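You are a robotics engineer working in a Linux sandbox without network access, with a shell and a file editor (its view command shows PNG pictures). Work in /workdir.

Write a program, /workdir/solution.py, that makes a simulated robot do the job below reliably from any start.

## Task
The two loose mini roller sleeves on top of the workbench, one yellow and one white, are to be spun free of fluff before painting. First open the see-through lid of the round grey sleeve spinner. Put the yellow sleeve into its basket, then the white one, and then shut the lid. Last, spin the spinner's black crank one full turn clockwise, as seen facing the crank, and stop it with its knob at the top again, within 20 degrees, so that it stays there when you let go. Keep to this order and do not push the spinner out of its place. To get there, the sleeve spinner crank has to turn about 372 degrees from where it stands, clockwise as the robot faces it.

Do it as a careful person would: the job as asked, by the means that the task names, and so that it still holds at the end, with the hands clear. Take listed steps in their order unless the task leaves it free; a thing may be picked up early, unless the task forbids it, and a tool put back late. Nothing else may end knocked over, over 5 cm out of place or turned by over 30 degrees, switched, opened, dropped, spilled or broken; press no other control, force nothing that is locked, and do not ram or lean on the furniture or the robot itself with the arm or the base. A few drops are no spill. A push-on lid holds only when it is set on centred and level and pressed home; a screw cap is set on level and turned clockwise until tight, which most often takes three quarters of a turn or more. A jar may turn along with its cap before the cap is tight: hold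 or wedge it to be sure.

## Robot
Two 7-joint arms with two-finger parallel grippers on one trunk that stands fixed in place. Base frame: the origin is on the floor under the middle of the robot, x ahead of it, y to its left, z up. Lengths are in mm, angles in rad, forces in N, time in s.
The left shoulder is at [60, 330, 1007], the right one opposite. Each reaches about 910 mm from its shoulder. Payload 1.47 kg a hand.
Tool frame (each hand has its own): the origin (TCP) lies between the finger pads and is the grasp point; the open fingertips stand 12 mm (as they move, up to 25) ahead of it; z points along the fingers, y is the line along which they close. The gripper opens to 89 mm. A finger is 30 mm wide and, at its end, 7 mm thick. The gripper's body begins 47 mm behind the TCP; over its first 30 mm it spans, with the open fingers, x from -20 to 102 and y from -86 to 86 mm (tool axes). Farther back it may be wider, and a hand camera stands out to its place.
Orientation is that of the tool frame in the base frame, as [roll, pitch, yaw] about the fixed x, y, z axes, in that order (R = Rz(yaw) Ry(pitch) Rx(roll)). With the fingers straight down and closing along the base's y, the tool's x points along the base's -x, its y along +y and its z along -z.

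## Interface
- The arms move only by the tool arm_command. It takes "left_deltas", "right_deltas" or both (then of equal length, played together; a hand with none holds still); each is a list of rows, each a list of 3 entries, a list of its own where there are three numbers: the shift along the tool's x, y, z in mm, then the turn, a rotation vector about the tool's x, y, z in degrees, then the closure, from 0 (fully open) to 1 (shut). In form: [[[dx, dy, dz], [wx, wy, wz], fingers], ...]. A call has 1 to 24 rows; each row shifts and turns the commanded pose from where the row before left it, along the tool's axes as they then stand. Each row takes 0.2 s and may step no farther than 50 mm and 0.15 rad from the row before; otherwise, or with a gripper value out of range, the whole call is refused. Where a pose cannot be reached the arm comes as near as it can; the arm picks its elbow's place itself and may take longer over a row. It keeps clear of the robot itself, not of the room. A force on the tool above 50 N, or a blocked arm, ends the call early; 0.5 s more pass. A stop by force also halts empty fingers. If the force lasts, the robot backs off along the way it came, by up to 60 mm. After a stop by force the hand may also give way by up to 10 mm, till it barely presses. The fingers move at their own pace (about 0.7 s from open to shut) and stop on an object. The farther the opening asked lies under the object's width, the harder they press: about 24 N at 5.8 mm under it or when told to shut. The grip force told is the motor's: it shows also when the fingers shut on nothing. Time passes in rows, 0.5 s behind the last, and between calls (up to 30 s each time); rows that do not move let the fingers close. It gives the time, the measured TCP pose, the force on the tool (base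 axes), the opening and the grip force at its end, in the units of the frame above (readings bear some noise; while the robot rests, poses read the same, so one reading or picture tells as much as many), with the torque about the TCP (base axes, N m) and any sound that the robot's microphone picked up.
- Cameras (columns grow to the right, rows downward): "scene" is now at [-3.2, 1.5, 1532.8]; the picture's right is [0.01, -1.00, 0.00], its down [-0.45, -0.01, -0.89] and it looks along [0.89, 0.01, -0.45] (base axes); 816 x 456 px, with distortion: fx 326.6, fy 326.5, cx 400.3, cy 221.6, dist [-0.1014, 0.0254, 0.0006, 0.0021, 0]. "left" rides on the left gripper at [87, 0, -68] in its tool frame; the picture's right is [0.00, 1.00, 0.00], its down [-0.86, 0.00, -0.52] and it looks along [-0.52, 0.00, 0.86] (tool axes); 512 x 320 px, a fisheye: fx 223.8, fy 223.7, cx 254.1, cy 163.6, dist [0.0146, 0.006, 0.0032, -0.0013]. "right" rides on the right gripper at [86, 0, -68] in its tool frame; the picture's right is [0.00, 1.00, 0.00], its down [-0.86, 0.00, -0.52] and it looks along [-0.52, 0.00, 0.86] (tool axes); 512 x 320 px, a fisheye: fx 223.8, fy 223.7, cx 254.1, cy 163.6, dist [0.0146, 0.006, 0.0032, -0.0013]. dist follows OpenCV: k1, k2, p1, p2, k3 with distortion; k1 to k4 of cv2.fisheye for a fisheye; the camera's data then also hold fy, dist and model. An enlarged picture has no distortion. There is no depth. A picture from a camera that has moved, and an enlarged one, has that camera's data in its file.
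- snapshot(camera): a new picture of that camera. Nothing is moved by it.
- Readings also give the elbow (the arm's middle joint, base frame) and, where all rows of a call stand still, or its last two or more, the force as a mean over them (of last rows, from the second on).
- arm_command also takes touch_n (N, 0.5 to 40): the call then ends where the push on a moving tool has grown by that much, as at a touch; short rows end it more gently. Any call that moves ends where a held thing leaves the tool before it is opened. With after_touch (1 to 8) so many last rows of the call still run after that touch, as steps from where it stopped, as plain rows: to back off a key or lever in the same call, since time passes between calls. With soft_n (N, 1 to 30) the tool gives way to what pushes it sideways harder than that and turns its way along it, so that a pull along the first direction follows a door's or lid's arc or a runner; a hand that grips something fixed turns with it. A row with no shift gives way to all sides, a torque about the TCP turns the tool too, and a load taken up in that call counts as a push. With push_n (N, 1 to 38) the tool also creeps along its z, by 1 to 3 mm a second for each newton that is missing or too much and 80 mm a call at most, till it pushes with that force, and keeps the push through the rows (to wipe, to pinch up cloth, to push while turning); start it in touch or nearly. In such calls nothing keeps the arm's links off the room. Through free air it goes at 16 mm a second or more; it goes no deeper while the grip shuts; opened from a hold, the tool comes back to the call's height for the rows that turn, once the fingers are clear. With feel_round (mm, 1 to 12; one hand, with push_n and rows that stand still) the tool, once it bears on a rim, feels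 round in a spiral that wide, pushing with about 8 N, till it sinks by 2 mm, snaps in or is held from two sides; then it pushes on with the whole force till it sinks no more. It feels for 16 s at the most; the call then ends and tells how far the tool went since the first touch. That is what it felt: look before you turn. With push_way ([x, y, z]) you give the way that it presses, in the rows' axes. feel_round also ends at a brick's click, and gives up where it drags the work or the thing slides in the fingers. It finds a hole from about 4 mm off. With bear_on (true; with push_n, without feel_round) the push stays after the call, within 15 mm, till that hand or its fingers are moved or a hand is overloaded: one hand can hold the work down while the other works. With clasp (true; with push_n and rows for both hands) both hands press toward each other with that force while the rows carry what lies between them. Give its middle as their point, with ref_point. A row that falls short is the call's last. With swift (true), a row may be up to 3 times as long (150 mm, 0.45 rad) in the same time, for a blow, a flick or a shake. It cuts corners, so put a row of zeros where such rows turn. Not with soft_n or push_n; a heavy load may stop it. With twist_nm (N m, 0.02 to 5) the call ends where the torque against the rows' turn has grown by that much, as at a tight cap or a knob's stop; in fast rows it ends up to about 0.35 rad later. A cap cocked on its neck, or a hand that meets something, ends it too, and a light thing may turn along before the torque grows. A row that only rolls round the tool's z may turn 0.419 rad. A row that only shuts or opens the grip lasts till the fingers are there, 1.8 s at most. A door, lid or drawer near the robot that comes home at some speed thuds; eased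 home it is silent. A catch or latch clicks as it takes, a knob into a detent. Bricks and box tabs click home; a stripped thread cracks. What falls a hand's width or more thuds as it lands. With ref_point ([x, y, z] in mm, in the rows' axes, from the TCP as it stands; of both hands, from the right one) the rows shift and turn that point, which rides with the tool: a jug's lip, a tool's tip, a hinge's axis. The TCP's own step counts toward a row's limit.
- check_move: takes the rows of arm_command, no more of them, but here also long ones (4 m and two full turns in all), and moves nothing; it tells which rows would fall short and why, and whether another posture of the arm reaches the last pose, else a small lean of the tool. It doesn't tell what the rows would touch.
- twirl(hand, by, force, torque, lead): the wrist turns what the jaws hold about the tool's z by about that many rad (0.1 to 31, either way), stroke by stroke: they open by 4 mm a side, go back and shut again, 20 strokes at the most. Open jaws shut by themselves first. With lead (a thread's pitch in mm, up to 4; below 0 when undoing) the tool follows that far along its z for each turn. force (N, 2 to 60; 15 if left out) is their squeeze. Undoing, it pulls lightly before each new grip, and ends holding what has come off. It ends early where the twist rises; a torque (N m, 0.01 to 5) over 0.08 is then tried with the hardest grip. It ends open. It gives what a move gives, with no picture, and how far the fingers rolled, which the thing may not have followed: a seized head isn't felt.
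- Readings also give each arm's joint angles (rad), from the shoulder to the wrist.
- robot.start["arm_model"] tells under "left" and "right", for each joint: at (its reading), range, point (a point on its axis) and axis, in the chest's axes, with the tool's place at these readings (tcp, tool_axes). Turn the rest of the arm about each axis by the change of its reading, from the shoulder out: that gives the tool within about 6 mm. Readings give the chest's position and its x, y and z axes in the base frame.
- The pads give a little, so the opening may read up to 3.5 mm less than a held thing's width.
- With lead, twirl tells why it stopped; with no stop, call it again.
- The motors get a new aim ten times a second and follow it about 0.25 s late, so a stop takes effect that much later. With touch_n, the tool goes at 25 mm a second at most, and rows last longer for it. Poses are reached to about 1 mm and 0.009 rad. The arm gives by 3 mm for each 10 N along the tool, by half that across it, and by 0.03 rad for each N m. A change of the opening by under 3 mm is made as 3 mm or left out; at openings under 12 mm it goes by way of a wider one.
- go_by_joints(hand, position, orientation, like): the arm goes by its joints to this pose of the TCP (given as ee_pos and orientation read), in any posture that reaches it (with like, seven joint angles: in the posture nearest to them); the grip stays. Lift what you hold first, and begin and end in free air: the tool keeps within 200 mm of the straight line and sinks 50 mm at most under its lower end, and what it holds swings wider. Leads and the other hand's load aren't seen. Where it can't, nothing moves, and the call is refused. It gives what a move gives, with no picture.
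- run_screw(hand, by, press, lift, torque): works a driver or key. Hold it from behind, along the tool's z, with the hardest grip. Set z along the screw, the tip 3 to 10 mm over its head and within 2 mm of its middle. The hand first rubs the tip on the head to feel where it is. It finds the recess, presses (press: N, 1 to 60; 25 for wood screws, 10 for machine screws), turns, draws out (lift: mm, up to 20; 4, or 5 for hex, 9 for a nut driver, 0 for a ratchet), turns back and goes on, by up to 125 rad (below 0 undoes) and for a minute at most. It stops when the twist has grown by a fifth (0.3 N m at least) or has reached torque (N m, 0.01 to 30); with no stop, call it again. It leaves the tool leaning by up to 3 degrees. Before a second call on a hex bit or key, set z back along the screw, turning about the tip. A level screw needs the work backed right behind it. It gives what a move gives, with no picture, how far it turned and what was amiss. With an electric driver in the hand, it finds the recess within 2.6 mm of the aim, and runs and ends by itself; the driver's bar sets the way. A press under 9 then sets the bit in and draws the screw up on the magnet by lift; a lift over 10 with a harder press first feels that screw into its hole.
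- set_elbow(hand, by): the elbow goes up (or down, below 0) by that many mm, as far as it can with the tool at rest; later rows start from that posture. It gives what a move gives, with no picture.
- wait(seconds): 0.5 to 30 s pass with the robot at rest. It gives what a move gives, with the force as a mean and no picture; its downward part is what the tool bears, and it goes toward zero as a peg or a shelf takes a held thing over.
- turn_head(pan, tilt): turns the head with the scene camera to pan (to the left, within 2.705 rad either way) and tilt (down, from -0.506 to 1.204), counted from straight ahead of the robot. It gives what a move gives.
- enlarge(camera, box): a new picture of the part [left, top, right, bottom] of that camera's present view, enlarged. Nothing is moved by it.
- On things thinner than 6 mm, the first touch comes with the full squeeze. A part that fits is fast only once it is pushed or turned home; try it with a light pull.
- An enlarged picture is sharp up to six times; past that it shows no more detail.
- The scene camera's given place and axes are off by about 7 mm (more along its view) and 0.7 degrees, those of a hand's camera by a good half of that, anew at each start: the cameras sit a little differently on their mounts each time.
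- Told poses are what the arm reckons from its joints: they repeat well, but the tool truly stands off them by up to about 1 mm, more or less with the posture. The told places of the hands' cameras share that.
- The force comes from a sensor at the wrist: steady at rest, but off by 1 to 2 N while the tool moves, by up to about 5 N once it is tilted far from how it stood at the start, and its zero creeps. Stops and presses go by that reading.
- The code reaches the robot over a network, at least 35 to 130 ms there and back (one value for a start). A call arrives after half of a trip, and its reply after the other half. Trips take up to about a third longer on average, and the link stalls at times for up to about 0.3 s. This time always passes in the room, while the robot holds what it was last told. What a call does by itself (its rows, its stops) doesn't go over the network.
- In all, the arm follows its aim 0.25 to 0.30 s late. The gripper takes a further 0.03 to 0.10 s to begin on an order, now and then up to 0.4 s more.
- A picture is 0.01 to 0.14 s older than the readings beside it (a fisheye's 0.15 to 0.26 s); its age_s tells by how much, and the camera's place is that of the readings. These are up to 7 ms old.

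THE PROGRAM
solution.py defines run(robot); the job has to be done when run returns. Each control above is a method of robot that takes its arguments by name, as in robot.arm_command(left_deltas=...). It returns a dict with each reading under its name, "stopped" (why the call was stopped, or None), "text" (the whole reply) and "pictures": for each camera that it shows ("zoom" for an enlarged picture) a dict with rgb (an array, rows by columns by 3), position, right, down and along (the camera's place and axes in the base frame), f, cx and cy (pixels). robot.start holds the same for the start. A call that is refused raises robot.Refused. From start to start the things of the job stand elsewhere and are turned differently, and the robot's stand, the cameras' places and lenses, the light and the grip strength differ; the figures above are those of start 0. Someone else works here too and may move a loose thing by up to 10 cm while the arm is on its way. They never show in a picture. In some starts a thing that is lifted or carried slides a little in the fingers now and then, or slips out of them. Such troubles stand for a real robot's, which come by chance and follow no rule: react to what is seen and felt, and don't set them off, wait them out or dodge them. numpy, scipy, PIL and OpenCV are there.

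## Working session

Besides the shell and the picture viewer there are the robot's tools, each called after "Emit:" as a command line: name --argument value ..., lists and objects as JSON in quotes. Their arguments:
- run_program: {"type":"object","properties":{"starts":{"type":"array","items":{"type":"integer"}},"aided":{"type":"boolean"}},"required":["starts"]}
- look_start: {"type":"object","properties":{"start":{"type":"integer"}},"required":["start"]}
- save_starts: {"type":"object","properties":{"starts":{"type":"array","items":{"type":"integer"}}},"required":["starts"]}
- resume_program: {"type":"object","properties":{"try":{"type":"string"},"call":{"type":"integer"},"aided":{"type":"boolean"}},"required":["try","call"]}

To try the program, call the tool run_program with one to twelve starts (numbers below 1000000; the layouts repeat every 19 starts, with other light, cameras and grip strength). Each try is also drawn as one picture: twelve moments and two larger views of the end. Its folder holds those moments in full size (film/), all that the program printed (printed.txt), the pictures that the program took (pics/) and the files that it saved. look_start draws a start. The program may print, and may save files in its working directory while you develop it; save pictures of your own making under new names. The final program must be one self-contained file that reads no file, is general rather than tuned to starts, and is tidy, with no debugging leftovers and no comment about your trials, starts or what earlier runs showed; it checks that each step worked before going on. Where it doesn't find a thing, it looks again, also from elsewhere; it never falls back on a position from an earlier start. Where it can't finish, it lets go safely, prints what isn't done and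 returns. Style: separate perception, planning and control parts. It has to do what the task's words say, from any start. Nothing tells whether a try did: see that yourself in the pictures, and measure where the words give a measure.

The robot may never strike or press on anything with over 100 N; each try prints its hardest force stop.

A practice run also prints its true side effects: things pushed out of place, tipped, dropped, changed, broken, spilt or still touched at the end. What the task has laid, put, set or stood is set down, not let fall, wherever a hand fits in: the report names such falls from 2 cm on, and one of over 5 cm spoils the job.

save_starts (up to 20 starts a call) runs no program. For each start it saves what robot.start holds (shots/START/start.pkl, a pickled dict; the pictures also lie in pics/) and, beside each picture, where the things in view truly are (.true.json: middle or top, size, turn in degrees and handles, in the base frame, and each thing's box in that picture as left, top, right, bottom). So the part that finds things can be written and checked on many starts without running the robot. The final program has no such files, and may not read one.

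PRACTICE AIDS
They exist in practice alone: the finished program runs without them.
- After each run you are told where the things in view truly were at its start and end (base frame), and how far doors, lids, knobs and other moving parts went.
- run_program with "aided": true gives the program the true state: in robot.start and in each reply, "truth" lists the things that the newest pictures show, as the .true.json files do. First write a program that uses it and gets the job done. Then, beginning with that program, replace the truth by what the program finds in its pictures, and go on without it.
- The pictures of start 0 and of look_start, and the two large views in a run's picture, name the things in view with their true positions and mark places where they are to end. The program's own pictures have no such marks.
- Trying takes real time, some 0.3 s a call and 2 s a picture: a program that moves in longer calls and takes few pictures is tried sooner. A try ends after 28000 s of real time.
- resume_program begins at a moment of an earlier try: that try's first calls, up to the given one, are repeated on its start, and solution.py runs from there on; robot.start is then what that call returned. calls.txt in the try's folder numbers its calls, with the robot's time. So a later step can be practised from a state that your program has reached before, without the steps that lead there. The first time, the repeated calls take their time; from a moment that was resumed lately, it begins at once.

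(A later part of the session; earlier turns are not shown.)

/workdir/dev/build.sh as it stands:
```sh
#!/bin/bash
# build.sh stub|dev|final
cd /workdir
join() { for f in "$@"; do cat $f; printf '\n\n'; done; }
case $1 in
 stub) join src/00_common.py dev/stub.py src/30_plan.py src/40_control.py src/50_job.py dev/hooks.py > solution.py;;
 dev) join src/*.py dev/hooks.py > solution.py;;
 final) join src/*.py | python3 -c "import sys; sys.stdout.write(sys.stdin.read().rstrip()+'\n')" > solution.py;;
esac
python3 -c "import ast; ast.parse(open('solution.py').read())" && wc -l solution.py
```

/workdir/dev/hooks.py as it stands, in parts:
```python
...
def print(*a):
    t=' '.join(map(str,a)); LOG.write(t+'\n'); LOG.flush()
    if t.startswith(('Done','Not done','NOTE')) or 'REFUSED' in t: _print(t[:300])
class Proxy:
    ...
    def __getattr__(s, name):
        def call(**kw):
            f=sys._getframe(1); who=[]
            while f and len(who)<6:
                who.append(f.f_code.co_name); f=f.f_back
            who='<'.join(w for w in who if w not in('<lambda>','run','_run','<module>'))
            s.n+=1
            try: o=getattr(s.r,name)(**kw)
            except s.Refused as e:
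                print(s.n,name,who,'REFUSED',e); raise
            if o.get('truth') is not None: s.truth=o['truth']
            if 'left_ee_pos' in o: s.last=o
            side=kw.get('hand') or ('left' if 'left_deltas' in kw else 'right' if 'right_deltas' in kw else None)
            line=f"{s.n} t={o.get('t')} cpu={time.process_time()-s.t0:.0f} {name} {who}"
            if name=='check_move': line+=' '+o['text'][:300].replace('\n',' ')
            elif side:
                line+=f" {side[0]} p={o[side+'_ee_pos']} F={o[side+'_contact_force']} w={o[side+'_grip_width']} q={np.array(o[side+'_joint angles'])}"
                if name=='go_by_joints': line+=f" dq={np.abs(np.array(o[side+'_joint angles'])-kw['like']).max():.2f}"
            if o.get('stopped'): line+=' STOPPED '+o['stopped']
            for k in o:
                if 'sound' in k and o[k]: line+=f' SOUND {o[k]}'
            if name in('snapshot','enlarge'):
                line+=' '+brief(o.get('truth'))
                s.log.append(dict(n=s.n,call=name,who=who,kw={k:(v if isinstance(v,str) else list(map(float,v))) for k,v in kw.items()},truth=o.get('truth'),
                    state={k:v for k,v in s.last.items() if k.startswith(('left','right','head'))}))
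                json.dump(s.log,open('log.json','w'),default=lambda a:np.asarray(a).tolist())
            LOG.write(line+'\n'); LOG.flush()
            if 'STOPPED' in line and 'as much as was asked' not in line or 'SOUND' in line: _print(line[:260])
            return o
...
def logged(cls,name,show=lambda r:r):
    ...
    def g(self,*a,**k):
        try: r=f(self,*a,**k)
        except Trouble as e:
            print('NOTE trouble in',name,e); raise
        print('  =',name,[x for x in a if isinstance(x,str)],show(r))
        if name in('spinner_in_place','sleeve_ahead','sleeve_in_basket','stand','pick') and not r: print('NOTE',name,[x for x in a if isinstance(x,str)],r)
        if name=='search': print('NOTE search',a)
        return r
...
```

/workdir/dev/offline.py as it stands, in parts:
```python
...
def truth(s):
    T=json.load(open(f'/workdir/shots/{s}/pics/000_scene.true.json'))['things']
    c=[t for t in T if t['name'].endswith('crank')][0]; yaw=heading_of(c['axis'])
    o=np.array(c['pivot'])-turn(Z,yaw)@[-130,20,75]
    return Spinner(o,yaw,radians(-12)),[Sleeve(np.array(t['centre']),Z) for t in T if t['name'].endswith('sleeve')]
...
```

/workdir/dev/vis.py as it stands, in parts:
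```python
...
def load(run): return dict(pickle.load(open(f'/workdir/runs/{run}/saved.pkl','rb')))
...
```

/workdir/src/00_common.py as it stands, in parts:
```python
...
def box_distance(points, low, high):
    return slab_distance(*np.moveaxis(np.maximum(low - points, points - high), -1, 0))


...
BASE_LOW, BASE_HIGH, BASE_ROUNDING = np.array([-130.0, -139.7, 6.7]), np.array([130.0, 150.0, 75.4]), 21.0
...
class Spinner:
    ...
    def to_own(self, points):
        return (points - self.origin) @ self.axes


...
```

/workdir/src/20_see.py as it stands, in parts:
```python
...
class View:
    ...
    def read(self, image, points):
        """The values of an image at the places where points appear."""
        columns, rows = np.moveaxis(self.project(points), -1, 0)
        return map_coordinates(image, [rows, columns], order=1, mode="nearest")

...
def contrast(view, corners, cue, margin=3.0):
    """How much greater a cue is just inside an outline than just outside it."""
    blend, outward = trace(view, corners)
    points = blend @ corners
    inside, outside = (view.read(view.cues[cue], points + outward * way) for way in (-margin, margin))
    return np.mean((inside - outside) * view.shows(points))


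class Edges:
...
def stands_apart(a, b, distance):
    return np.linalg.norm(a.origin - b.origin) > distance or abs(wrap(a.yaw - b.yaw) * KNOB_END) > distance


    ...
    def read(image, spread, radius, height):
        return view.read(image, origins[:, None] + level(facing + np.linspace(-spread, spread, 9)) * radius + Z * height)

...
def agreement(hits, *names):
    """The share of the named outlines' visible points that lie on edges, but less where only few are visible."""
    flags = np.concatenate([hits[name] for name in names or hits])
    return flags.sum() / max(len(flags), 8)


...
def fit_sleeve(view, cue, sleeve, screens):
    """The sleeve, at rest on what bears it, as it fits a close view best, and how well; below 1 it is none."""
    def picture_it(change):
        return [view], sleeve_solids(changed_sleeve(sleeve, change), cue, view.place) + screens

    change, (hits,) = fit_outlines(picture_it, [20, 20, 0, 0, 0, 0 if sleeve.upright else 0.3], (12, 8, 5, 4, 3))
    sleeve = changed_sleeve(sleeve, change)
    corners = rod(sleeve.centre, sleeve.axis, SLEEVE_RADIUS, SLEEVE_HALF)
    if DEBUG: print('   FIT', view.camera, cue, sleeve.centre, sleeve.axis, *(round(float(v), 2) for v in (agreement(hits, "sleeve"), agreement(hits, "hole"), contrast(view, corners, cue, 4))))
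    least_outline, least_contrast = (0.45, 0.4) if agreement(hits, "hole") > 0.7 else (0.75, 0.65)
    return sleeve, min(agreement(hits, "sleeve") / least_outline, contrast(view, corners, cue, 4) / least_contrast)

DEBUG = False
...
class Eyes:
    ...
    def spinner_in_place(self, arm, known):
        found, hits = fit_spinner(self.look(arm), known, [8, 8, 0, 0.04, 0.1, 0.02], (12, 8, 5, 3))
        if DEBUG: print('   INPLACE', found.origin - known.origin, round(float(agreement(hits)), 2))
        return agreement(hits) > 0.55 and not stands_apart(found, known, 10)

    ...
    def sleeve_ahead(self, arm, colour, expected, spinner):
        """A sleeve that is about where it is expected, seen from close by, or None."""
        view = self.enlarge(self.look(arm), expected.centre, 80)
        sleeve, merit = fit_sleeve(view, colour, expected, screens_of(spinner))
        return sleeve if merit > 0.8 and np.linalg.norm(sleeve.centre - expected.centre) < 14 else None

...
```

Emit:
run_program --starts '[20,21,22,23,24,37]'

```text
start 20: the program ran to its end; ended at 354 s after 246 calls; force stops 0; side effects: none; picture: runs/019_start20/film.png
truly, at the start (base frame, mm): sleeve spinner lid middle [640.0, -139.0, 1112.0], turned to -0.0 degrees (shut 0.0, open 100.0); new mini sleeve middle [779.0, 144.0, 930.0], turned -166.0 degrees; new mini sleeve middle [478.0, 107.0, 930.0], turned -115.0 degrees; sleeve spinner crank middle [481.0, -122.0, 993.0], turned to 168.0 degrees (shut 0.0, open 360.0); sleeve spinner basket middle [640.0, -150.0, 1014.0], turned to 1008.0 degrees (shut 0.0, open 360.0)
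truly, at the end (base frame, mm): sleeve spinner lid middle [640.0, -139.0, 1112.0], turned to -0.0 degrees (shut 0.0, open 100.0); new mini sleeve middle [673.0, -146.0, 1027.0], turned -145.0 degrees; new mini sleeve middle [624.0, -153.0, 1027.0], turned -80.0 degrees; sleeve spinner crank middle [481.0, -127.0, 993.0], turned to 535.1 degrees (shut 0.0, open 360.0)
truly, parts that move: sleeve spinner lid turns from 0 (shut) to 100 (open) degrees: -0 at the start, -0 to 96.1 on the way, -0 at the end; sleeve spinner crank turns from 0 (shut) to 360 (open) degrees: 168 at the start, 167.9 to 535.1 on the way, 535.1 at the end; sleeve spinner basket turns from 0 (shut) to 360 (open) degrees: 1008 at the start, 1007.4 to 3210.7 on the way, 3210.7 at the end; sleeve spinner basket turns from 0 (shut) to 360 (open) degrees: 1008 at the start, 1007.4 to 1008 on the way, 1007.4 at the end; heat gun switch slides from 0 (shut) to 14 (open) mm: 0 at the start, 0 to 0 on the way, 0 at the end; cordless driver direction switch slides from 0 (shut) to 14 (open) mm: 0 at the start, 0 to 0 on the way, 0 at the end; batten frame left screw turns from 0 (shut) to 1440 (open) degrees: -0 at the start, -0 to -0 on the way, -0 at the end; batten frame left screw shank slides from 0 (shut) to 12 (open) mm: 0 at the start, 0 to 0 on the way, 0 at the end
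Done: both sleeves are in the spinner, its lid is shut and its crank has gone round once.
NOTE calls 246 t 353.6 cpu 36

start 21: the program ran to its end; ended at 556 s after 409 calls; force stops 0; side effects: none; picture: runs/019_start21/film.png
truly, at the start (base frame, mm): sleeve spinner lid middle [690.0, -139.0, 1112.0], turned to -0.0 degrees (shut 0.0, open 100.0); new mini sleeve middle [619.0, 325.0, 930.0], turned 135.0 degrees; new mini sleeve middle [821.0, 180.0, 930.0], turned 32.0 degrees; sleeve spinner crank middle [531.0, -122.0, 993.0], turned to 168.0 degrees (shut 0.0, open 360.0)
truly, at the end (base frame, mm): sleeve spinner lid middle [690.0, -139.0, 1112.0], turned to -0.0 degrees (shut 0.0, open 100.0); new mini sleeve middle [727.0, -148.0, 1027.0], turned -106.0 degrees; new mini sleeve middle [676.0, -174.0, 1027.0], turned 36.0 degrees; sleeve spinner crank middle [531.0, -126.0, 993.0], turned to 534.2 degrees (shut 0.0, open 360.0)
truly, parts that move: sleeve spinner lid turns from 0 (shut) to 100 (open) degrees: -0 at the start, -0 to 96.6 on the way, -0 at the end; sleeve spinner crank turns from 0 (shut) to 360 (open) degrees: 168 at the start, 167.8 to 534.2 on the way, 534.2 at the end; sleeve spinner basket turns from 0 (shut) to 360 (open) degrees: 1008 at the start, 1007.1 to 3204.9 on the way, 3204.9 at the end; sleeve spinner basket turns from 0 (shut) to 360 (open) degrees: 1008 at the start, 1007.3 to 1008 on the way, 1007.3 at the end; batten frame left screw turns from 0 (shut) to 1440 (open) degrees: -0 at the start, -0 to -0 on the way, -0 at the end; batten frame right screw turns from 0 (shut) to 1440 (open) degrees: -0 at the start, -0 to -0 on the way, -0 at the end; batten frame left screw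 shank slides from 0 (shut) to 12 (open) mm: 0 at the start, 0 to 0 on the way, 0 at the end; batten frame right screw shank slides from 0 (shut) to 12 (open) mm: 0 at the start, 0 to 0 on the way, 0 at the end
14 go_by_joints go_to_posture<travel<<genexpr><move<go_to_start<gts REFUSED it found no way there; nothing moved
116 t=144.9 cpu=17 arm_command follow<glide<move<go_to_start<gts<stand r p=[551.3, 270.5, 1126.3] F=[0.5, -0.1, 0.2] w=0.0 q=[ 0.88  0.54  0.01  1.21 -0.04  0.6   0.04] STOPPED stopped in row 5 (right hand): the held thing left the tool; the commanded pose is 
NOTE trouble in stand the right arm was stopped on its way: stopped in row 5 (right hand): the held thing left the tool; the commanded pose is now the measured one
NOTE trouble in put_in the right arm was stopped on its way: stopped in row 5 (right hand): the held thing left the tool; the commanded pose is now the measured one
NOTE sleeve_in_basket ['yellow'] None
NOTE search ('yellow',)
212 t=263.7 cpu=28 arm_command follow<glide<move<go_to_start<gts<stand l p=[729.7, 182.9, 1155.2] F=[0.0, -0.5, -0.1] w=0.0 q=[ 0.26  0.45 -0.06  1.06  0.02  1.2   0.01] STOPPED stopped in row 5 (left hand): the held thing left the tool; the commanded pose is 
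NOTE trouble in stand the left arm was stopped on its way: stopped in row 5 (left hand): the held thing left the tool; the commanded pose is now the measured one
NOTE trouble in put_in the left arm was stopped on its way: stopped in row 5 (left hand): the held thing left the tool; the commanded pose is now the measured one
NOTE sleeve_in_basket ['white'] None
NOTE search ('white',)
Done: both sleeves are in the spinner, its lid is shut and its crank has gone round once.
NOTE calls 409 t 554.9 cpu 56

start 22: the program ran to its end; ended at 374 s after 253 calls; force stops 0; side effects: none; picture: runs/019_start22/film.png
truly, at the start (base frame, mm): sleeve spinner lid middle [640.0, -139.0, 1112.0], turned to -0.0 degrees (shut 0.0, open 100.0); new mini sleeve middle [454.0, -21.0, 930.0], turned 21.0 degrees; new mini sleeve middle [787.0, 264.0, 930.0], turned 173.0 degrees; sleeve spinner crank middle [481.0, -122.0, 993.0], turned to 168.0 degrees (shut 0.0, open 360.0); sleeve spinner basket middle [640.0, -150.0, 1014.0], turned to 1008.0 degrees (shut 0.0, open 360.0)
truly, at the end (base frame, mm): sleeve spinner lid middle [640.0, -139.0, 1112.0], turned to -0.0 degrees (shut 0.0, open 100.0); new mini sleeve middle [666.0, -132.0, 1027.0], turned 80.0 degrees; new mini sleeve middle [623.0, -168.0, 1027.0], turned -146.0 degrees; sleeve spinner crank middle [481.0, -130.0, 993.0], turned to 539.6 degrees (shut 0.0, open 360.0)
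truly, parts that move: sleeve spinner lid turns from 0 (shut) to 100 (open) degrees: -0 at the start, -0 to 96.2 on the way, -0 at the end; sleeve spinner crank turns from 0 (shut) to 360 (open) degrees: 168 at the start, 167.9 to 539.6 on the way, 539.6 at the end; sleeve spinner basket turns from 0 (shut) to 360 (open) degrees: 1008 at the start, 1007.3 to 3237.6 on the way, 3237.6 at the end; sleeve spinner basket turns from 0 (shut) to 360 (open) degrees: 1008 at the start, 1007.3 to 1008 on the way, 1007.3 at the end; batten frame left screw turns from 0 (shut) to 1440 (open) degrees: -0 at the start, -0 to -0 on the way, -0 at the end; batten frame left screw shank slides from 0 (shut) to 12 (open) mm: 0 at the start, 0 to 0 on the way, 0 at the end; batten frame right screw turns from 0 (shut) to 1440 (open) degrees: -0 at the start, -0 to -0 on the way, -0 at the end; batten frame right screw shank slides from 0 (shut) to 12 (open) mm: 0 at the start, 0 to 0 on the way, 0 at the end
185 go_by_joints go_to_posture<travel<<genexpr><move<go_to_start<gts REFUSED it found no way there; nothing moved
Done: both sleeves are in the spinner, its lid is shut and its crank has gone round once.
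NOTE calls 253 t 372.6 cpu 36

start 23: the program ran to its end; ended at 369 s after 250 calls; force stops 0; side effects: none; picture: runs/019_start23/film.png
truly, at the start (base frame, mm): sleeve spinner lid middle [640.0, -39.0, 1112.0], turned to -0.0 degrees (shut 0.0, open 100.0); new mini sleeve middle [534.0, 398.0, 930.0], turned 107.0 degrees; new mini sleeve middle [648.0, 239.0, 930.0], turned 4.0 degrees; sleeve spinner crank middle [481.0, -22.0, 993.0], turned to 168.0 degrees (shut 0.0, open 360.0)
truly, at the end (base frame, mm): sleeve spinner lid middle [640.0, -39.0, 1112.0], turned to -0.0 degrees (shut 0.0, open 100.0); new mini sleeve middle [667.0, -40.0, 1027.0], turned 124.0 degrees; new mini sleeve middle [625.0, -69.0, 1027.0], turned 56.0 degrees; sleeve spinner crank middle [481.0, -30.0, 993.0], turned to 539.5 degrees (shut 0.0, open 360.0)
truly, parts that move: sleeve spinner lid turns from 0 (shut) to 100 (open) degrees: -0 at the start, -0 to 96.2 on the way, -0 at the end; sleeve spinner crank turns from 0 (shut) to 360 (open) degrees: 168 at the start, 167.9 to 539.5 on the way, 539.5 at the end; sleeve spinner basket turns from 0 (shut) to 360 (open) degrees: 1008 at the start, 1007.7 to 3237.1 on the way, 3237.1 at the end; sleeve spinner basket turns from 0 (shut) to 360 (open) degrees: 1008 at the start, 1007.3 to 2144.2 on the way, 2144.2 at the end; batten frame left screw turns from 0 (shut) to 1440 (open) degrees: -0 at the start, -0 to -0 on the way, -0 at the end; batten frame left screw shank slides from 0 (shut) to 12 (open) mm: 0 at the start, 0 to 0 on the way, 0 at the end; batten frame right screw turns from 0 (shut) to 1440 (open) degrees: -0 at the start, -0 to -0 on the way, -0 at the end; batten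 frame right screw shank slides from 0 (shut) to 12 (open) mm: 0 at the start, 0 to 0 on the way, 0 at the end
Done: both sleeves are in the spinner, its lid is shut and its crank has gone round once.
NOTE calls 250 t 367.8 cpu 36

start 24: the program ran to its end; ended at 391 s after 272 calls; force stops 0; side effects: none; picture: runs/019_start24/film.png
truly, at the start (base frame, mm): sleeve spinner lid middle [640.0, -139.0, 1112.0], turned to -0.0 degrees (shut 0.0, open 100.0); new mini sleeve middle [521.0, 205.0, 930.0], turned -97.0 degrees; new mini sleeve middle [727.0, 88.0, 930.0], turned -14.0 degrees; sleeve spinner crank middle [481.0, -122.0, 993.0], turned to 168.0 degrees (shut 0.0, open 360.0); sleeve spinner basket middle [640.0, -150.0, 1014.0], turned to 1008.0 degrees (shut 0.0, open 360.0)
truly, at the end (base frame, mm): sleeve spinner lid middle [640.0, -139.0, 1112.0], turned to -0.0 degrees (shut 0.0, open 100.0); new mini sleeve middle [635.0, -124.0, 1027.0], turned -46.0 degrees; new mini sleeve middle [626.0, -175.0, 1027.0], turned 71.0 degrees; sleeve spinner crank middle [481.0, -132.0, 993.0], turned to 543.6 degrees (shut 0.0, open 360.0)
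truly, parts that move: sleeve spinner lid turns from 0 (shut) to 100 (open) degrees: -0 at the start, -0 to 96.4 on the way, -0 at the end; sleeve spinner crank turns from 0 (shut) to 360 (open) degrees: 168 at the start, 167.8 to 543.6 on the way, 543.6 at the end; sleeve spinner basket turns from 0 (shut) to 360 (open) degrees: 1008 at the start, 1007 to 3261.7 on the way, 3261.3 at the end; sleeve spinner basket turns from 0 (shut) to 360 (open) degrees: 1008 at the start, 1006.7 to 2137.2 on the way, 2137.2 at the end; batten frame left screw turns from 0 (shut) to 1440 (open) degrees: -0 at the start, -0 to -0 on the way, -0 at the end; batten frame left screw shank slides from 0 (shut) to 12 (open) mm: 0 at the start, 0 to 0 on the way, 0 at the end; batten frame right screw turns from 0 (shut) to 1440 (open) degrees: -0 at the start, -0 to -0 on the way, -0 at the end; heat gun switch slides from 0 (shut) to 14 (open) mm: 0 at the start, 0 to 0 on the way, 0 at the end
NOTE spinner_in_place [] False
Done: both sleeves are in the spinner, its lid is shut and its crank has gone round once.
NOTE calls 272 t 390.1 cpu 42

start 37: the program ran to its end; ended at 379 s after 264 calls; force stops 0; side effects: none; picture: runs/019_start37/film.png
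truly, at the start (base frame, mm): sleeve spinner lid middle [586.0, 390.0, 1112.0], turned to -0.0 degrees (shut 0.0, open 100.0); new mini sleeve middle [320.0, 643.0, 930.0], turned -100.0 degrees; new mini sleeve middle [213.0, 514.0, 930.0], turned -130.0 degrees; sleeve spinner crank middle [462.0, 289.0, 993.0], turned to 168.0 degrees (shut 0.0, open 360.0); sleeve spinner basket middle [594.0, 382.0, 1014.0], turned to 1008.0 degrees (shut 0.0, open 360.0); sleeve spinner middle [590.0, 385.0, 994.0], turned -135.0 degrees
truly, at the end (base frame, mm): sleeve spinner lid middle [586.0, 390.0, 1112.0], turned to -0.0 degrees (shut 0.0, open 100.0); new mini sleeve middle [613.0, 399.0, 1027.0], turned -109.0 degrees; new mini sleeve middle [573.0, 361.0, 1027.0], turned -134.0 degrees; sleeve spinner crank middle [465.0, 287.0, 993.0], turned to 533.6 degrees (shut 0.0, open 360.0)
truly, parts that move: sleeve spinner lid turns from 0 (shut) to 100 (open) degrees: -0 at the start, -0 to 96.1 on the way, -0 at the end; sleeve spinner crank turns from 0 (shut) to 360 (open) degrees: 168 at the start, 167.9 to 533.6 on the way, 533.6 at the end; sleeve spinner basket turns from 0 (shut) to 360 (open) degrees: 1008 at the start, 1007.8 to 3201.7 on the way, 3201.7 at the end; sleeve spinner basket turns from 0 (shut) to 360 (open) degrees: 1008 at the start, 1007.6 to 2136 on the way, 2136 at the end; batten frame left screw turns from 0 (shut) to 1440 (open) degrees: -0 at the start, -0 to -0 on the way, -0 at the end; batten frame left screw shank slides from 0 (shut) to 12 (open) mm: 0 at the start, 0 to 0 on the way, 0 at the end; batten frame right screw turns from 0 (shut) to 1440 (open) degrees: -0 at the start, -0 to -0 on the way, -0 at the end; batten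 frame right screw shank slides from 0 (shut) to 12 (open) mm: 0 at the start, 0 to 0 on the way, 0 at the end
192 go_by_joints go_to_posture<travel<<genexpr><move<go_to_start<gts REFUSED it found no way there; nothing moved
Done: both sleeves are in the spinner, its lid is shut and its crank has gone round once.
NOTE calls 264 t 378.4 cpu 36
```

Emit:
run_program --starts '[17,21]' --aided true

```text
start 17: the program ran to its end; ended at 375 s after 251 calls; force stops 0; side effects: none; picture: runs/020_start17/film.png
truly, at the start (base frame, mm): sleeve spinner lid middle [640.0, -89.0, 1112.0], turned to -0.0 degrees (shut 0.0, open 100.0); new mini sleeve middle [689.0, 344.0, 930.0], turned -6.0 degrees; new mini sleeve middle [704.0, 247.0, 930.0], turned -40.0 degrees; sleeve spinner crank middle [481.0, -72.0, 993.0], turned to 168.0 degrees (shut 0.0, open 360.0); sleeve spinner basket middle [640.0, -100.0, 1014.0], turned to 1008.0 degrees (shut 0.0, open 360.0)
truly, at the end (base frame, mm): sleeve spinner lid middle [640.0, -89.0, 1112.0], turned to -0.0 degrees (shut 0.0, open 100.0); new mini sleeve middle [665.0, -85.0, 1027.0], turned 23.0 degrees; new mini sleeve middle [624.0, -117.0, 1027.0], turned 7.0 degrees; sleeve spinner crank middle [481.0, -80.0, 993.0], turned to 539.6 degrees (shut 0.0, open 360.0)
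truly, parts that move: sleeve spinner lid turns from 0 (shut) to 100 (open) degrees: -0 at the start, -0 to 96.4 on the way, -0 at the end; sleeve spinner crank turns from 0 (shut) to 360 (open) degrees: 168 at the start, 167.9 to 539.6 on the way, 539.6 at the end; sleeve spinner basket turns from 0 (shut) to 360 (open) degrees: 1008 at the start, 1007.4 to 3237.9 on the way, 3237.9 at the end; sleeve spinner basket turns from 0 (shut) to 360 (open) degrees: 1008 at the start, 1007.4 to 1008 on the way, 1007.4 at the end; batten frame left screw turns from 0 (shut) to 1440 (open) degrees: -0 at the start, -0 to -0 on the way, -0 at the end; batten frame left screw shank slides from 0 (shut) to 12 (open) mm: 0 at the start, 0 to 0 on the way, 0 at the end; batten frame right screw turns from 0 (shut) to 1440 (open) degrees: -0 at the start, -0 to -0 on the way, -0 at the end; batten frame right screw shank slides from 0 (shut) to 12 (open) mm: 0 at the start, 0 to 0 on the way, 0 at the end
Done: both sleeves are in the spinner, its lid is shut and its crank has gone round once.
NOTE calls 251 t 373.6 cpu 37

start 21: the program ran to its end; ended at 377 s after 258 calls; force stops 0; side effects: none; picture: runs/020_start21/film.png
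truly, at the start (base frame, mm): sleeve spinner lid middle [690.0, -139.0, 1112.0], turned to -0.0 degrees (shut 0.0, open 100.0); new mini sleeve middle [619.0, 325.0, 930.0], turned 135.0 degrees; new mini sleeve middle [821.0, 180.0, 930.0], turned 32.0 degrees; sleeve spinner crank middle [531.0, -122.0, 993.0], turned to 168.0 degrees (shut 0.0, open 360.0)
truly, at the end (base frame, mm): sleeve spinner lid middle [690.0, -139.0, 1112.0], turned to -0.0 degrees (shut 0.0, open 100.0); new mini sleeve middle [692.0, -122.0, 1027.0], turned 168.0 degrees; new mini sleeve middle [673.0, -168.0, 1027.0], turned 87.0 degrees; sleeve spinner crank middle [531.0, -130.0, 993.0], turned to 540.3 degrees (shut 0.0, open 360.0)
truly, parts that move: sleeve spinner lid turns from 0 (shut) to 100 (open) degrees: -0 at the start, -0 to 95.7 on the way, -0 at the end; sleeve spinner crank turns from 0 (shut) to 360 (open) degrees: 168 at the start, 167.9 to 540.3 on the way, 540.3 at the end; sleeve spinner basket turns from 0 (shut) to 360 (open) degrees: 1008 at the start, 1007.8 to 3241.5 on the way, 3241.5 at the end; sleeve spinner basket turns from 0 (shut) to 360 (open) degrees: 1008 at the start, 1007.1 to 1008.3 on the way, 1008.1 at the end; batten frame left screw turns from 0 (shut) to 1440 (open) degrees: -0 at the start, -0 to -0 on the way, -0 at the end; batten frame right screw turns from 0 (shut) to 1440 (open) degrees: -0 at the start, -0 to -0 on the way, -0 at the end; batten frame left screw shank slides from 0 (shut) to 12 (open) mm: 0 at the start, 0 to 0 on the way, 0 at the end; batten frame right screw shank slides from 0 (shut) to 12 (open) mm: 0 at the start, 0 to 0 on the way, 0 at the end
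14 go_by_joints go_to_posture<travel<<genexpr><move<go_to_start<gts REFUSED it found no way there; nothing moved
Done: both sleeves are in the spinner, its lid is shut and its crank has gone round once.
NOTE calls 258 t 375.8 cpu 36
```

```bash
cd /workdir/runs; grep -B4 -A6 "NOTE spinner_in_place" 019_start24/log.txt | cut -c1-220; for r in 019_start21; do grep -E "FIT|= (search|sleeve_on|standing|pick|stand )|PLAN" $r/log.txt | sed 's/array//g' | cut -c1-130 | sed -n 14,90p; done
```

```text
219 t=297.7 cpu=34 wait look<spinner_in_place<g<turn_crank<g<persist
220 t=None cpu=34 snapshot look<spinner_in_place<g<turn_crank<g<persist 
   INPLACE [-10.99  -0.61   0.  ] 0.81
  = spinner_in_place [] False
NOTE spinner_in_place [] False
  = turn_crank [] False
221 t=299.8 cpu=35 arm_command follow<glide<move<overlook<turn_crank<g r p=[327.4, -184.5, 1142.6] F=[-0.4, -0.4, 0.6] w=67.2 q=[ 1.16 -0.84  0.04  2.5  -0.94  1.55 -1.18]
222 t=302.0 cpu=35 go_by_joints go_to_posture<travel<<genexpr><move<overlook<turn_crank r p=[297.0, -435.2, 1239.3] F=[-0.3, -0.3, 0.2] w=67.2 q=[ 0.74 -0.91 -0.25  1.98 -0.71  1.97 -1.2 ] dq=0.01
223 t=304.2 cpu=35 go_by_joints go_to_posture<travel<<genexpr><move<overlook<turn_crank r p=[74.2, -575.5, 1267.8] F=[-0.1, -0.4, 0.4] w=67.2 q=[ 0.34 -0.99 -0.55  1.45 -0.5   2.4  -1.21] dq=0.01
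224 t=305.2 cpu=35 wait look<find_spinner<g<track_spinner<g<overlook
225 t=None cpu=35 snapshot look<find_spinner<g<track_spinner<g<overlook 
  = standing_sleeve ['white'] Sleeve(centre=([816.87, 178.13, 930.24]), axis=([0., 0., 1.]))
PLAN right 0.5 [8. 8.] [ 1.56  0.21 -0.78  2.   -1.86  0.97  0.72] [ 1.27 -0.35 -1.09  1.71 -1.14  0.25  0.96]
   FIT scene yellow [615.97 322.29 930.24] [0. 0. 1.] 0.9 1.0 0.9
  = standing_sleeve ['yellow'] Sleeve(centre=([615.97, 322.29, 930.24]), axis=([0., 0., 1.]))
   FIT scene white [817.06 178.13 930.24] [0. 0. 1.] 0.74 1.0 0.76
  = standing_sleeve ['white'] Sleeve(centre=([817.06, 178.13, 930.24]), axis=([0., 0., 1.]))
   FIT scene yellow [615.95 322.29 930.24] [0. 0. 1.] 0.9 1.0 0.89
  = standing_sleeve ['yellow'] Sleeve(centre=([615.95, 322.29, 930.24]), axis=([0., 0., 1.]))
   FIT scene white [817.05 178.13 930.24] [0. 0. 1.] 0.74 1.0 0.76
  = standing_sleeve ['white'] Sleeve(centre=([817.05, 178.13, 930.24]), axis=([0., 0., 1.]))
PLAN right 2.05 (45, ([0.65, 0.76, 0.  ]), 70.0, ([615.95, 322.29, 930.24]), ([0., 0., 1.])) [ 0.86  0.59  0.    1.4  -0.    0.37 
   FIT right yellow [619.52 323.15 930.24] [0. 0. 1.] 0.91 1.0 0.93
   FIT right yellow [619.5  323.02 930.24] [0. 0. 1.] 1.0 1.0 0.94
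   FIT right yellow [619.88 323.82 930.24] [0. 0. 1.] 0.97 1.0 0.97
  = pick ['yellow'] right
PLAN right 1.57 (([ 718., -146.,  977.]), ([16., -3.,  0.]), 29) [ 1.22  0.21 -1.09  1.46  0.31  0.86 -0.18] [ 1.26  0.22 -1.06  1
   FIT scene yellow [358.12  57.87 930.24] [0. 0. 1.] 0.17 0.55 0.27
   FIT scene yellow [516.21 211.56 930.24] [0. 0. 1.] 0.23 0.0 0.29
   FIT scene yellow [ 349.43 -153.32  930.24] [0. 0. 1.] 0.24 1.0 0.18
  = standing_sleeve ['yellow'] None
   FIT scene white [817.05 178.13 930.24] [0. 0. 1.] 0.74 1.0 0.76
  = standing_sleeve ['white'] Sleeve(centre=([817.05, 178.13, 930.24]), axis=([0., 0., 1.]))
PLAN left 0.3 None [ 1.33  0.27 -0.6   1.52 -0.5   0.68  0.87] 
PLAN left 0.17 None [ 1.32 -0.7  -0.35  2.4  -1.13  1.42  1.65] 
   FIT left yellow [537.76 239.29 898.24] [0.65 0.76 0.  ] 0.78 0.82 0.88
  = sleeve_on_bench ['yellow'] Sleeve(centre=([537.76, 239.29, 898.24]), axis=([0.65, 0.76, 0.  ]))
  = search ['yellow'] None
PLAN left 3.89 (45, ([-0., -0., -1.]), 70.0, ([537.76, 239.29, 898.24]), ([-0.65, -0.76, -0.  ])) [ 1.23 -0.1  -0.47  2.25 -0.91  
   FIT left yellow [535.97 238.6  898.24] [-0.65 -0.76  0.  ] 0.97 1.0 0.96
   FIT left yellow [535.34 237.57 898.24] [-0.66 -0.76  0.  ] 0.94 1.0 0.98
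   FIT left yellow [536.3  243.24 898.24] [-0.6 -0.8  0. ] 0.91 0.9 0.93
  = pick ['yellow'] left
PLAN left 2.51 (([ 717., -170.,  977.]), ([-39.,   0.,  10.]), 44) [ 0.7   0.4  -0.07  1.24  0.1   0.54 -0.08] [ 0.69  0.59 -0.07 
  = stand [] True
   FIT left yellow [ 718.05 -169.97 1027.24] [0. 0. 1.] 0.89 1.0 1.0
   FIT left yellow [ 718.08 -169.99 1027.24] [0. 0. 1.] 0.89 1.0 1.0
   FIT left yellow [ 720.46 -169.24  995.24] [-0.9   0.43  0.  ] 0.3 0.0 0.36
   FIT left yellow [ 739.71 -214.4   995.24] [0.5  0.87 0.  ] 0.24 0.0 0.23
   FIT left yellow [ 767.53 -180.7   995.24] [0.73 0.68 0.  ] 0.19 0.0 0.23
   FIT scene white [817.05 178.14 930.24] [0. 0. 1.] 0.74 1.0 0.76
  = standing_sleeve ['white'] Sleeve(centre=([817.05, 178.14, 930.24]), axis=([0., 0., 1.]))
PLAN left 4.04 (25, ([ 0.98, -0.2 , -0.  ]), 70.0, ([817.05, 178.14, 930.24]), ([0., 0., 1.])) [ 0.23  0.58 -0.04  1.14  0.03  0.9
   FIT left white [820.21 179.63 930.24] [0. 0. 1.] 0.97 1.0 0.94
   FIT left white [821.11 179.26 930.24] [0. 0. 1.] 1.0 1.0 0.95
   FIT left white [821.93 179.54 930.24] [0. 0. 1.] 0.97 1.0 0.96
  = pick ['white'] left
PLAN left 3.59 (([ 687., -132.,  977.]), ([-34.,   5.,  10.]), 26) [ 0.64  0.5   0.01  0.88 -0.04  1.07  0.05] [ 0.63  0.63  0.02 
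   FIT scene white [ 905.02 -382.19  930.24] [0. 0. 1.] 0.32 0.0 0.11
   FIT scene white [ 891.39 -296.31  930.24] [0. 0. 1.] 0.0 0.0 0.15
   FIT scene white [939.39 -98.31 930.24] [0. 0. 1.] 0.0 0.0 0.12
  = standing_sleeve ['white'] None
PLAN left 0.33 None [ 1.28  0.26 -0.53  1.52 -0.53  0.69  0.89] 
   FIT left white [ 685.29 -127.21 1027.24] [0. 0. 1.] 0.21 0.0 0.16
   FIT left white [ 777.71 -143.68 1027.24] [0. 0. 1.] 0.29 0.0 0.25
   FIT left white [706.03 -97.91 995.24] [-0.62  0.78  0.  ] 0.09 1.0 0.04
   FIT left white [ 739.29 -135.68  995.24] [-0.98  0.19  0.  ] 0.25 0.0 0.2
   FIT left white [ 696.83 -143.68  995.24] [0.99 0.14 0.  ] 0.17 0.0 0.12
PLAN left 0.1 None [ 0.81 -0.25 -0.39  2.13 -1.03  0.79  1.34] 
   FIT left white [704.64 252.63 898.24] [-0.82  0.58  0.  ] 0.78 0.0 1.0
   FIT left white [976.37 150.95 898.24] [0.02 1.   0.  ] 0.38 0.0 0.53
   FIT left white [660.38 255.07 930.24] [0. 0. 1.] 0.24 0.62 0.39
   FIT left white [720.1  243.49 930.24] [0. 0. 1.] 0.16 0.0 0.25
  = sleeve_on_bench ['white'] Sleeve(centre=([704.64, 252.63, 898.24]), axis=([-0.82,  0.58,  0.  ]))
  = search ['white'] None
PLAN left 1.5 (75, ([-0., -0., -1.]), 70.0, ([704.64, 252.63, 898.24]), ([-0.82,  0.58,  0.  ])) [ 0.32  0.28 -0.33  1.65  0.28  1
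   FIT left white [706.05 251.4  898.24] [-0.8  0.6  0. ] 0.75 1.0 0.91
   FIT left white [705.75 251.59 898.24] [-0.81  0.59  0.  ] 0.72 1.0 0.87
   FIT left white [706.5  250.68 898.24] [-0.81  0.59  0.  ] 0.72 1.0 0.82
  = pick ['white'] left
PLAN left 0.57 (([550., 150., 880.]), ([20.,  0.,  0.]), 0) [ 0.72 -0.17 -0.01  2.43 -1.7   1.01  2.23] [ 0.78 -0.06  0.05  2.52 -
  = stand [] True
   FIT scene white [547.41 149.41 930.24] [0. 0. 1.] 0.79 1.0 0.91
  = standing_sleeve ['white'] Sleeve(centre=([547.41, 149.41, 930.24]), axis=([0., 0., 1.]))
PLAN right 2.06 (20, ([0.71, 0.7 , 0.  ]), 70.0, ([547.41, 149.41, 930.24]), ([0., 0., 1.])) [ 0.81  0.32 -0.04  1.48  0.02  1.   
   FIT right white [551.55 150.34 930.24] [0. 0. 1.] 0.9 1.0 0.99
   FIT right white [551.83 150.36 930.24] [0. 0. 1.] 0.94 1.0 0.99
   FIT right white [552.57 150.88 930.24] [0. 0. 1.] 0.9 1.0 0.92
```

```bash
cd /workdir && python3 - <<'EOF'
def sub(path, old, new):
    s=open(path).read(); assert s.count(old)==1,(path,old,s.count(old))
    open(path,'w').write(s.replace(old,new))
s='src/20_see.py'
sub(s,'''    least_outline, least_contrast = (0.45, 0.4) if agreement(hits, "hole") > 0.7 else (0.75, 0.65)
    return sleeve, min(agreement(hits, "sleeve") / least_outline, contrast(view, corners, cue, 4) / least_contrast)
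''','''    merit = (agreement(hits, "sleeve") + contrast(view, corners, cue, 4)) / 2 + 0.2 * (agreement(hits, "hole") > 0.7)
    return sleeve, merit / 0.7
''')
sub(s,'not stands_apart(found, known, 10)','not stands_apart(found, known, 15)')
sub(s,'merit > 0.8 and','merit > 0.85 and')
EOF
cat > dev/mc.py <<'EOF'
exec(open('/workdir/dev/offline.py').read().split("if __name__")[0])
for s in range(19):
    sp,sl=truth(s)
    T=json.load(open(f'/workdir/shots/{s}/pics/000_scene.true.json'))['things']
    print(s,sp.origin.round(),[ (sp.to_own(x.centre)[:2].round().tolist(), round(float(box_distance(sp.to_own(x.centre),BASE_LOW,BASE_HIGH)))) for x in sl])
EOF
python3 dev/mc.py; python3 -c "
import json
for t in json.load(open('/workdir/shots/0/pics/000_scene.true.json'))['things']: print(t['name'],t.get('centre',t.get('top')),t.get('size'))"
```

```text
0 [ 640. -100.  880.] [([-8.0, 386.0], 236), ([25.0, 463.0], 313)]
1 [ 640. -150.  880.] [([139.0, 294.0], 144), ([-162.0, 257.0], 112)]
2 [ 690. -150.  880.] [([-71.0, 475.0], 325), ([131.0, 330.0], 180)]
3 [ 640. -150.  880.] [([-186.0, 129.0], 56), ([147.0, 414.0], 265)]
4 [640. -50. 880.] [([-106.0, 448.0], 298), ([8.0, 289.0], 139)]
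5 [ 640. -150.  880.] [([-119.0, 355.0], 205), ([87.0, 238.0], 88)]
6 [ 640. -100.  880.] [([134.0, 281.0], 131), ([-2.0, 335.0], 185)]
7 [ 640. -150.  880.] [([-100.0, 454.0], 304), ([-47.0, 396.0], 246)]
8 [ 690. -100.  880.] [([-137.0, 360.0], 210), ([15.0, 186.0], 36)]
9 [690. -50. 880.] [([-140.0, 445.0], 295), ([-1.0, 501.0], 351)]
10 [ 690. -150.  880.] [([-47.0, 298.0], 148), ([-118.0, 329.0], 179)]
11 [640. -50. 880.] [([-87.0, 463.0], 313), ([121.0, 320.0], 170)]
12 [ 640. -150.  880.] [([128.0, 393.0], 243), ([27.0, 210.0], 60)]
13 [ 347. -559.  880.] [([108.0, 330.0], 180), ([-170.0, 224.0], 84)]
14 [ 640. -150.  880.] [([-47.0, 337.0], 187), ([239.0, 416.0], 287)]
15 [ 640. -150.  880.] [([-170.0, 196.0], 61), ([123.0, 294.0], 144)]
16 [ 640. -100.  880.] [([-166.0, 120.0], 36), ([91.0, 355.0], 205)]
17 [ 640. -100.  880.] [([49.0, 444.0], 294), ([64.0, 347.0], 197)]
18 [594. 382. 880.] [([-9.0, 379.0], 229), ([-176.0, 363.0], 218)]
sleeve spinner lid [640.0, -89.0, 1112.0] None
new mini sleeve [632.0, 286.0, 930.0] [36.0, 36.0, 100.0]
new mini sleeve [665.0, 363.0, 930.0] [36.0, 36.0, 100.0]
sleeve spinner crank [481.0, -72.0, 993.0] None
sleeve spinner basket [640.0, -100.0, 1014.0] None
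```

```bash
cd /workdir && dev/build.sh dev && sed -i "s/if 'STOPPED' in line and 'as much as was asked' not in line or 'SOUND' in line: _print(line\[:260\])/if 'STOPPED' in line and 'as much as was asked' not in line or 'SOUND' in line: _print(line.split(' q=')[0][:150],line.split('STOPPED')[-1][:75] if 'STOPPED' in line else line.split('SOUND')[-1])/; s/print('NOTE trouble in',name,e)/print('NOTE trouble in',name,e) if 'held thing' not in str(e) else 0/; s/ or 'REFUSED' in t:/ or 'REFUSED' in t and 'found no way' not in t:/; s/if t.startswith(('Done','Not done','NOTE'))/if t.startswith(('Not done','NOTE'))/" dev/hooks.py && dev/build.sh dev
```

```text
1851 solution.py
1851 solution.py
```

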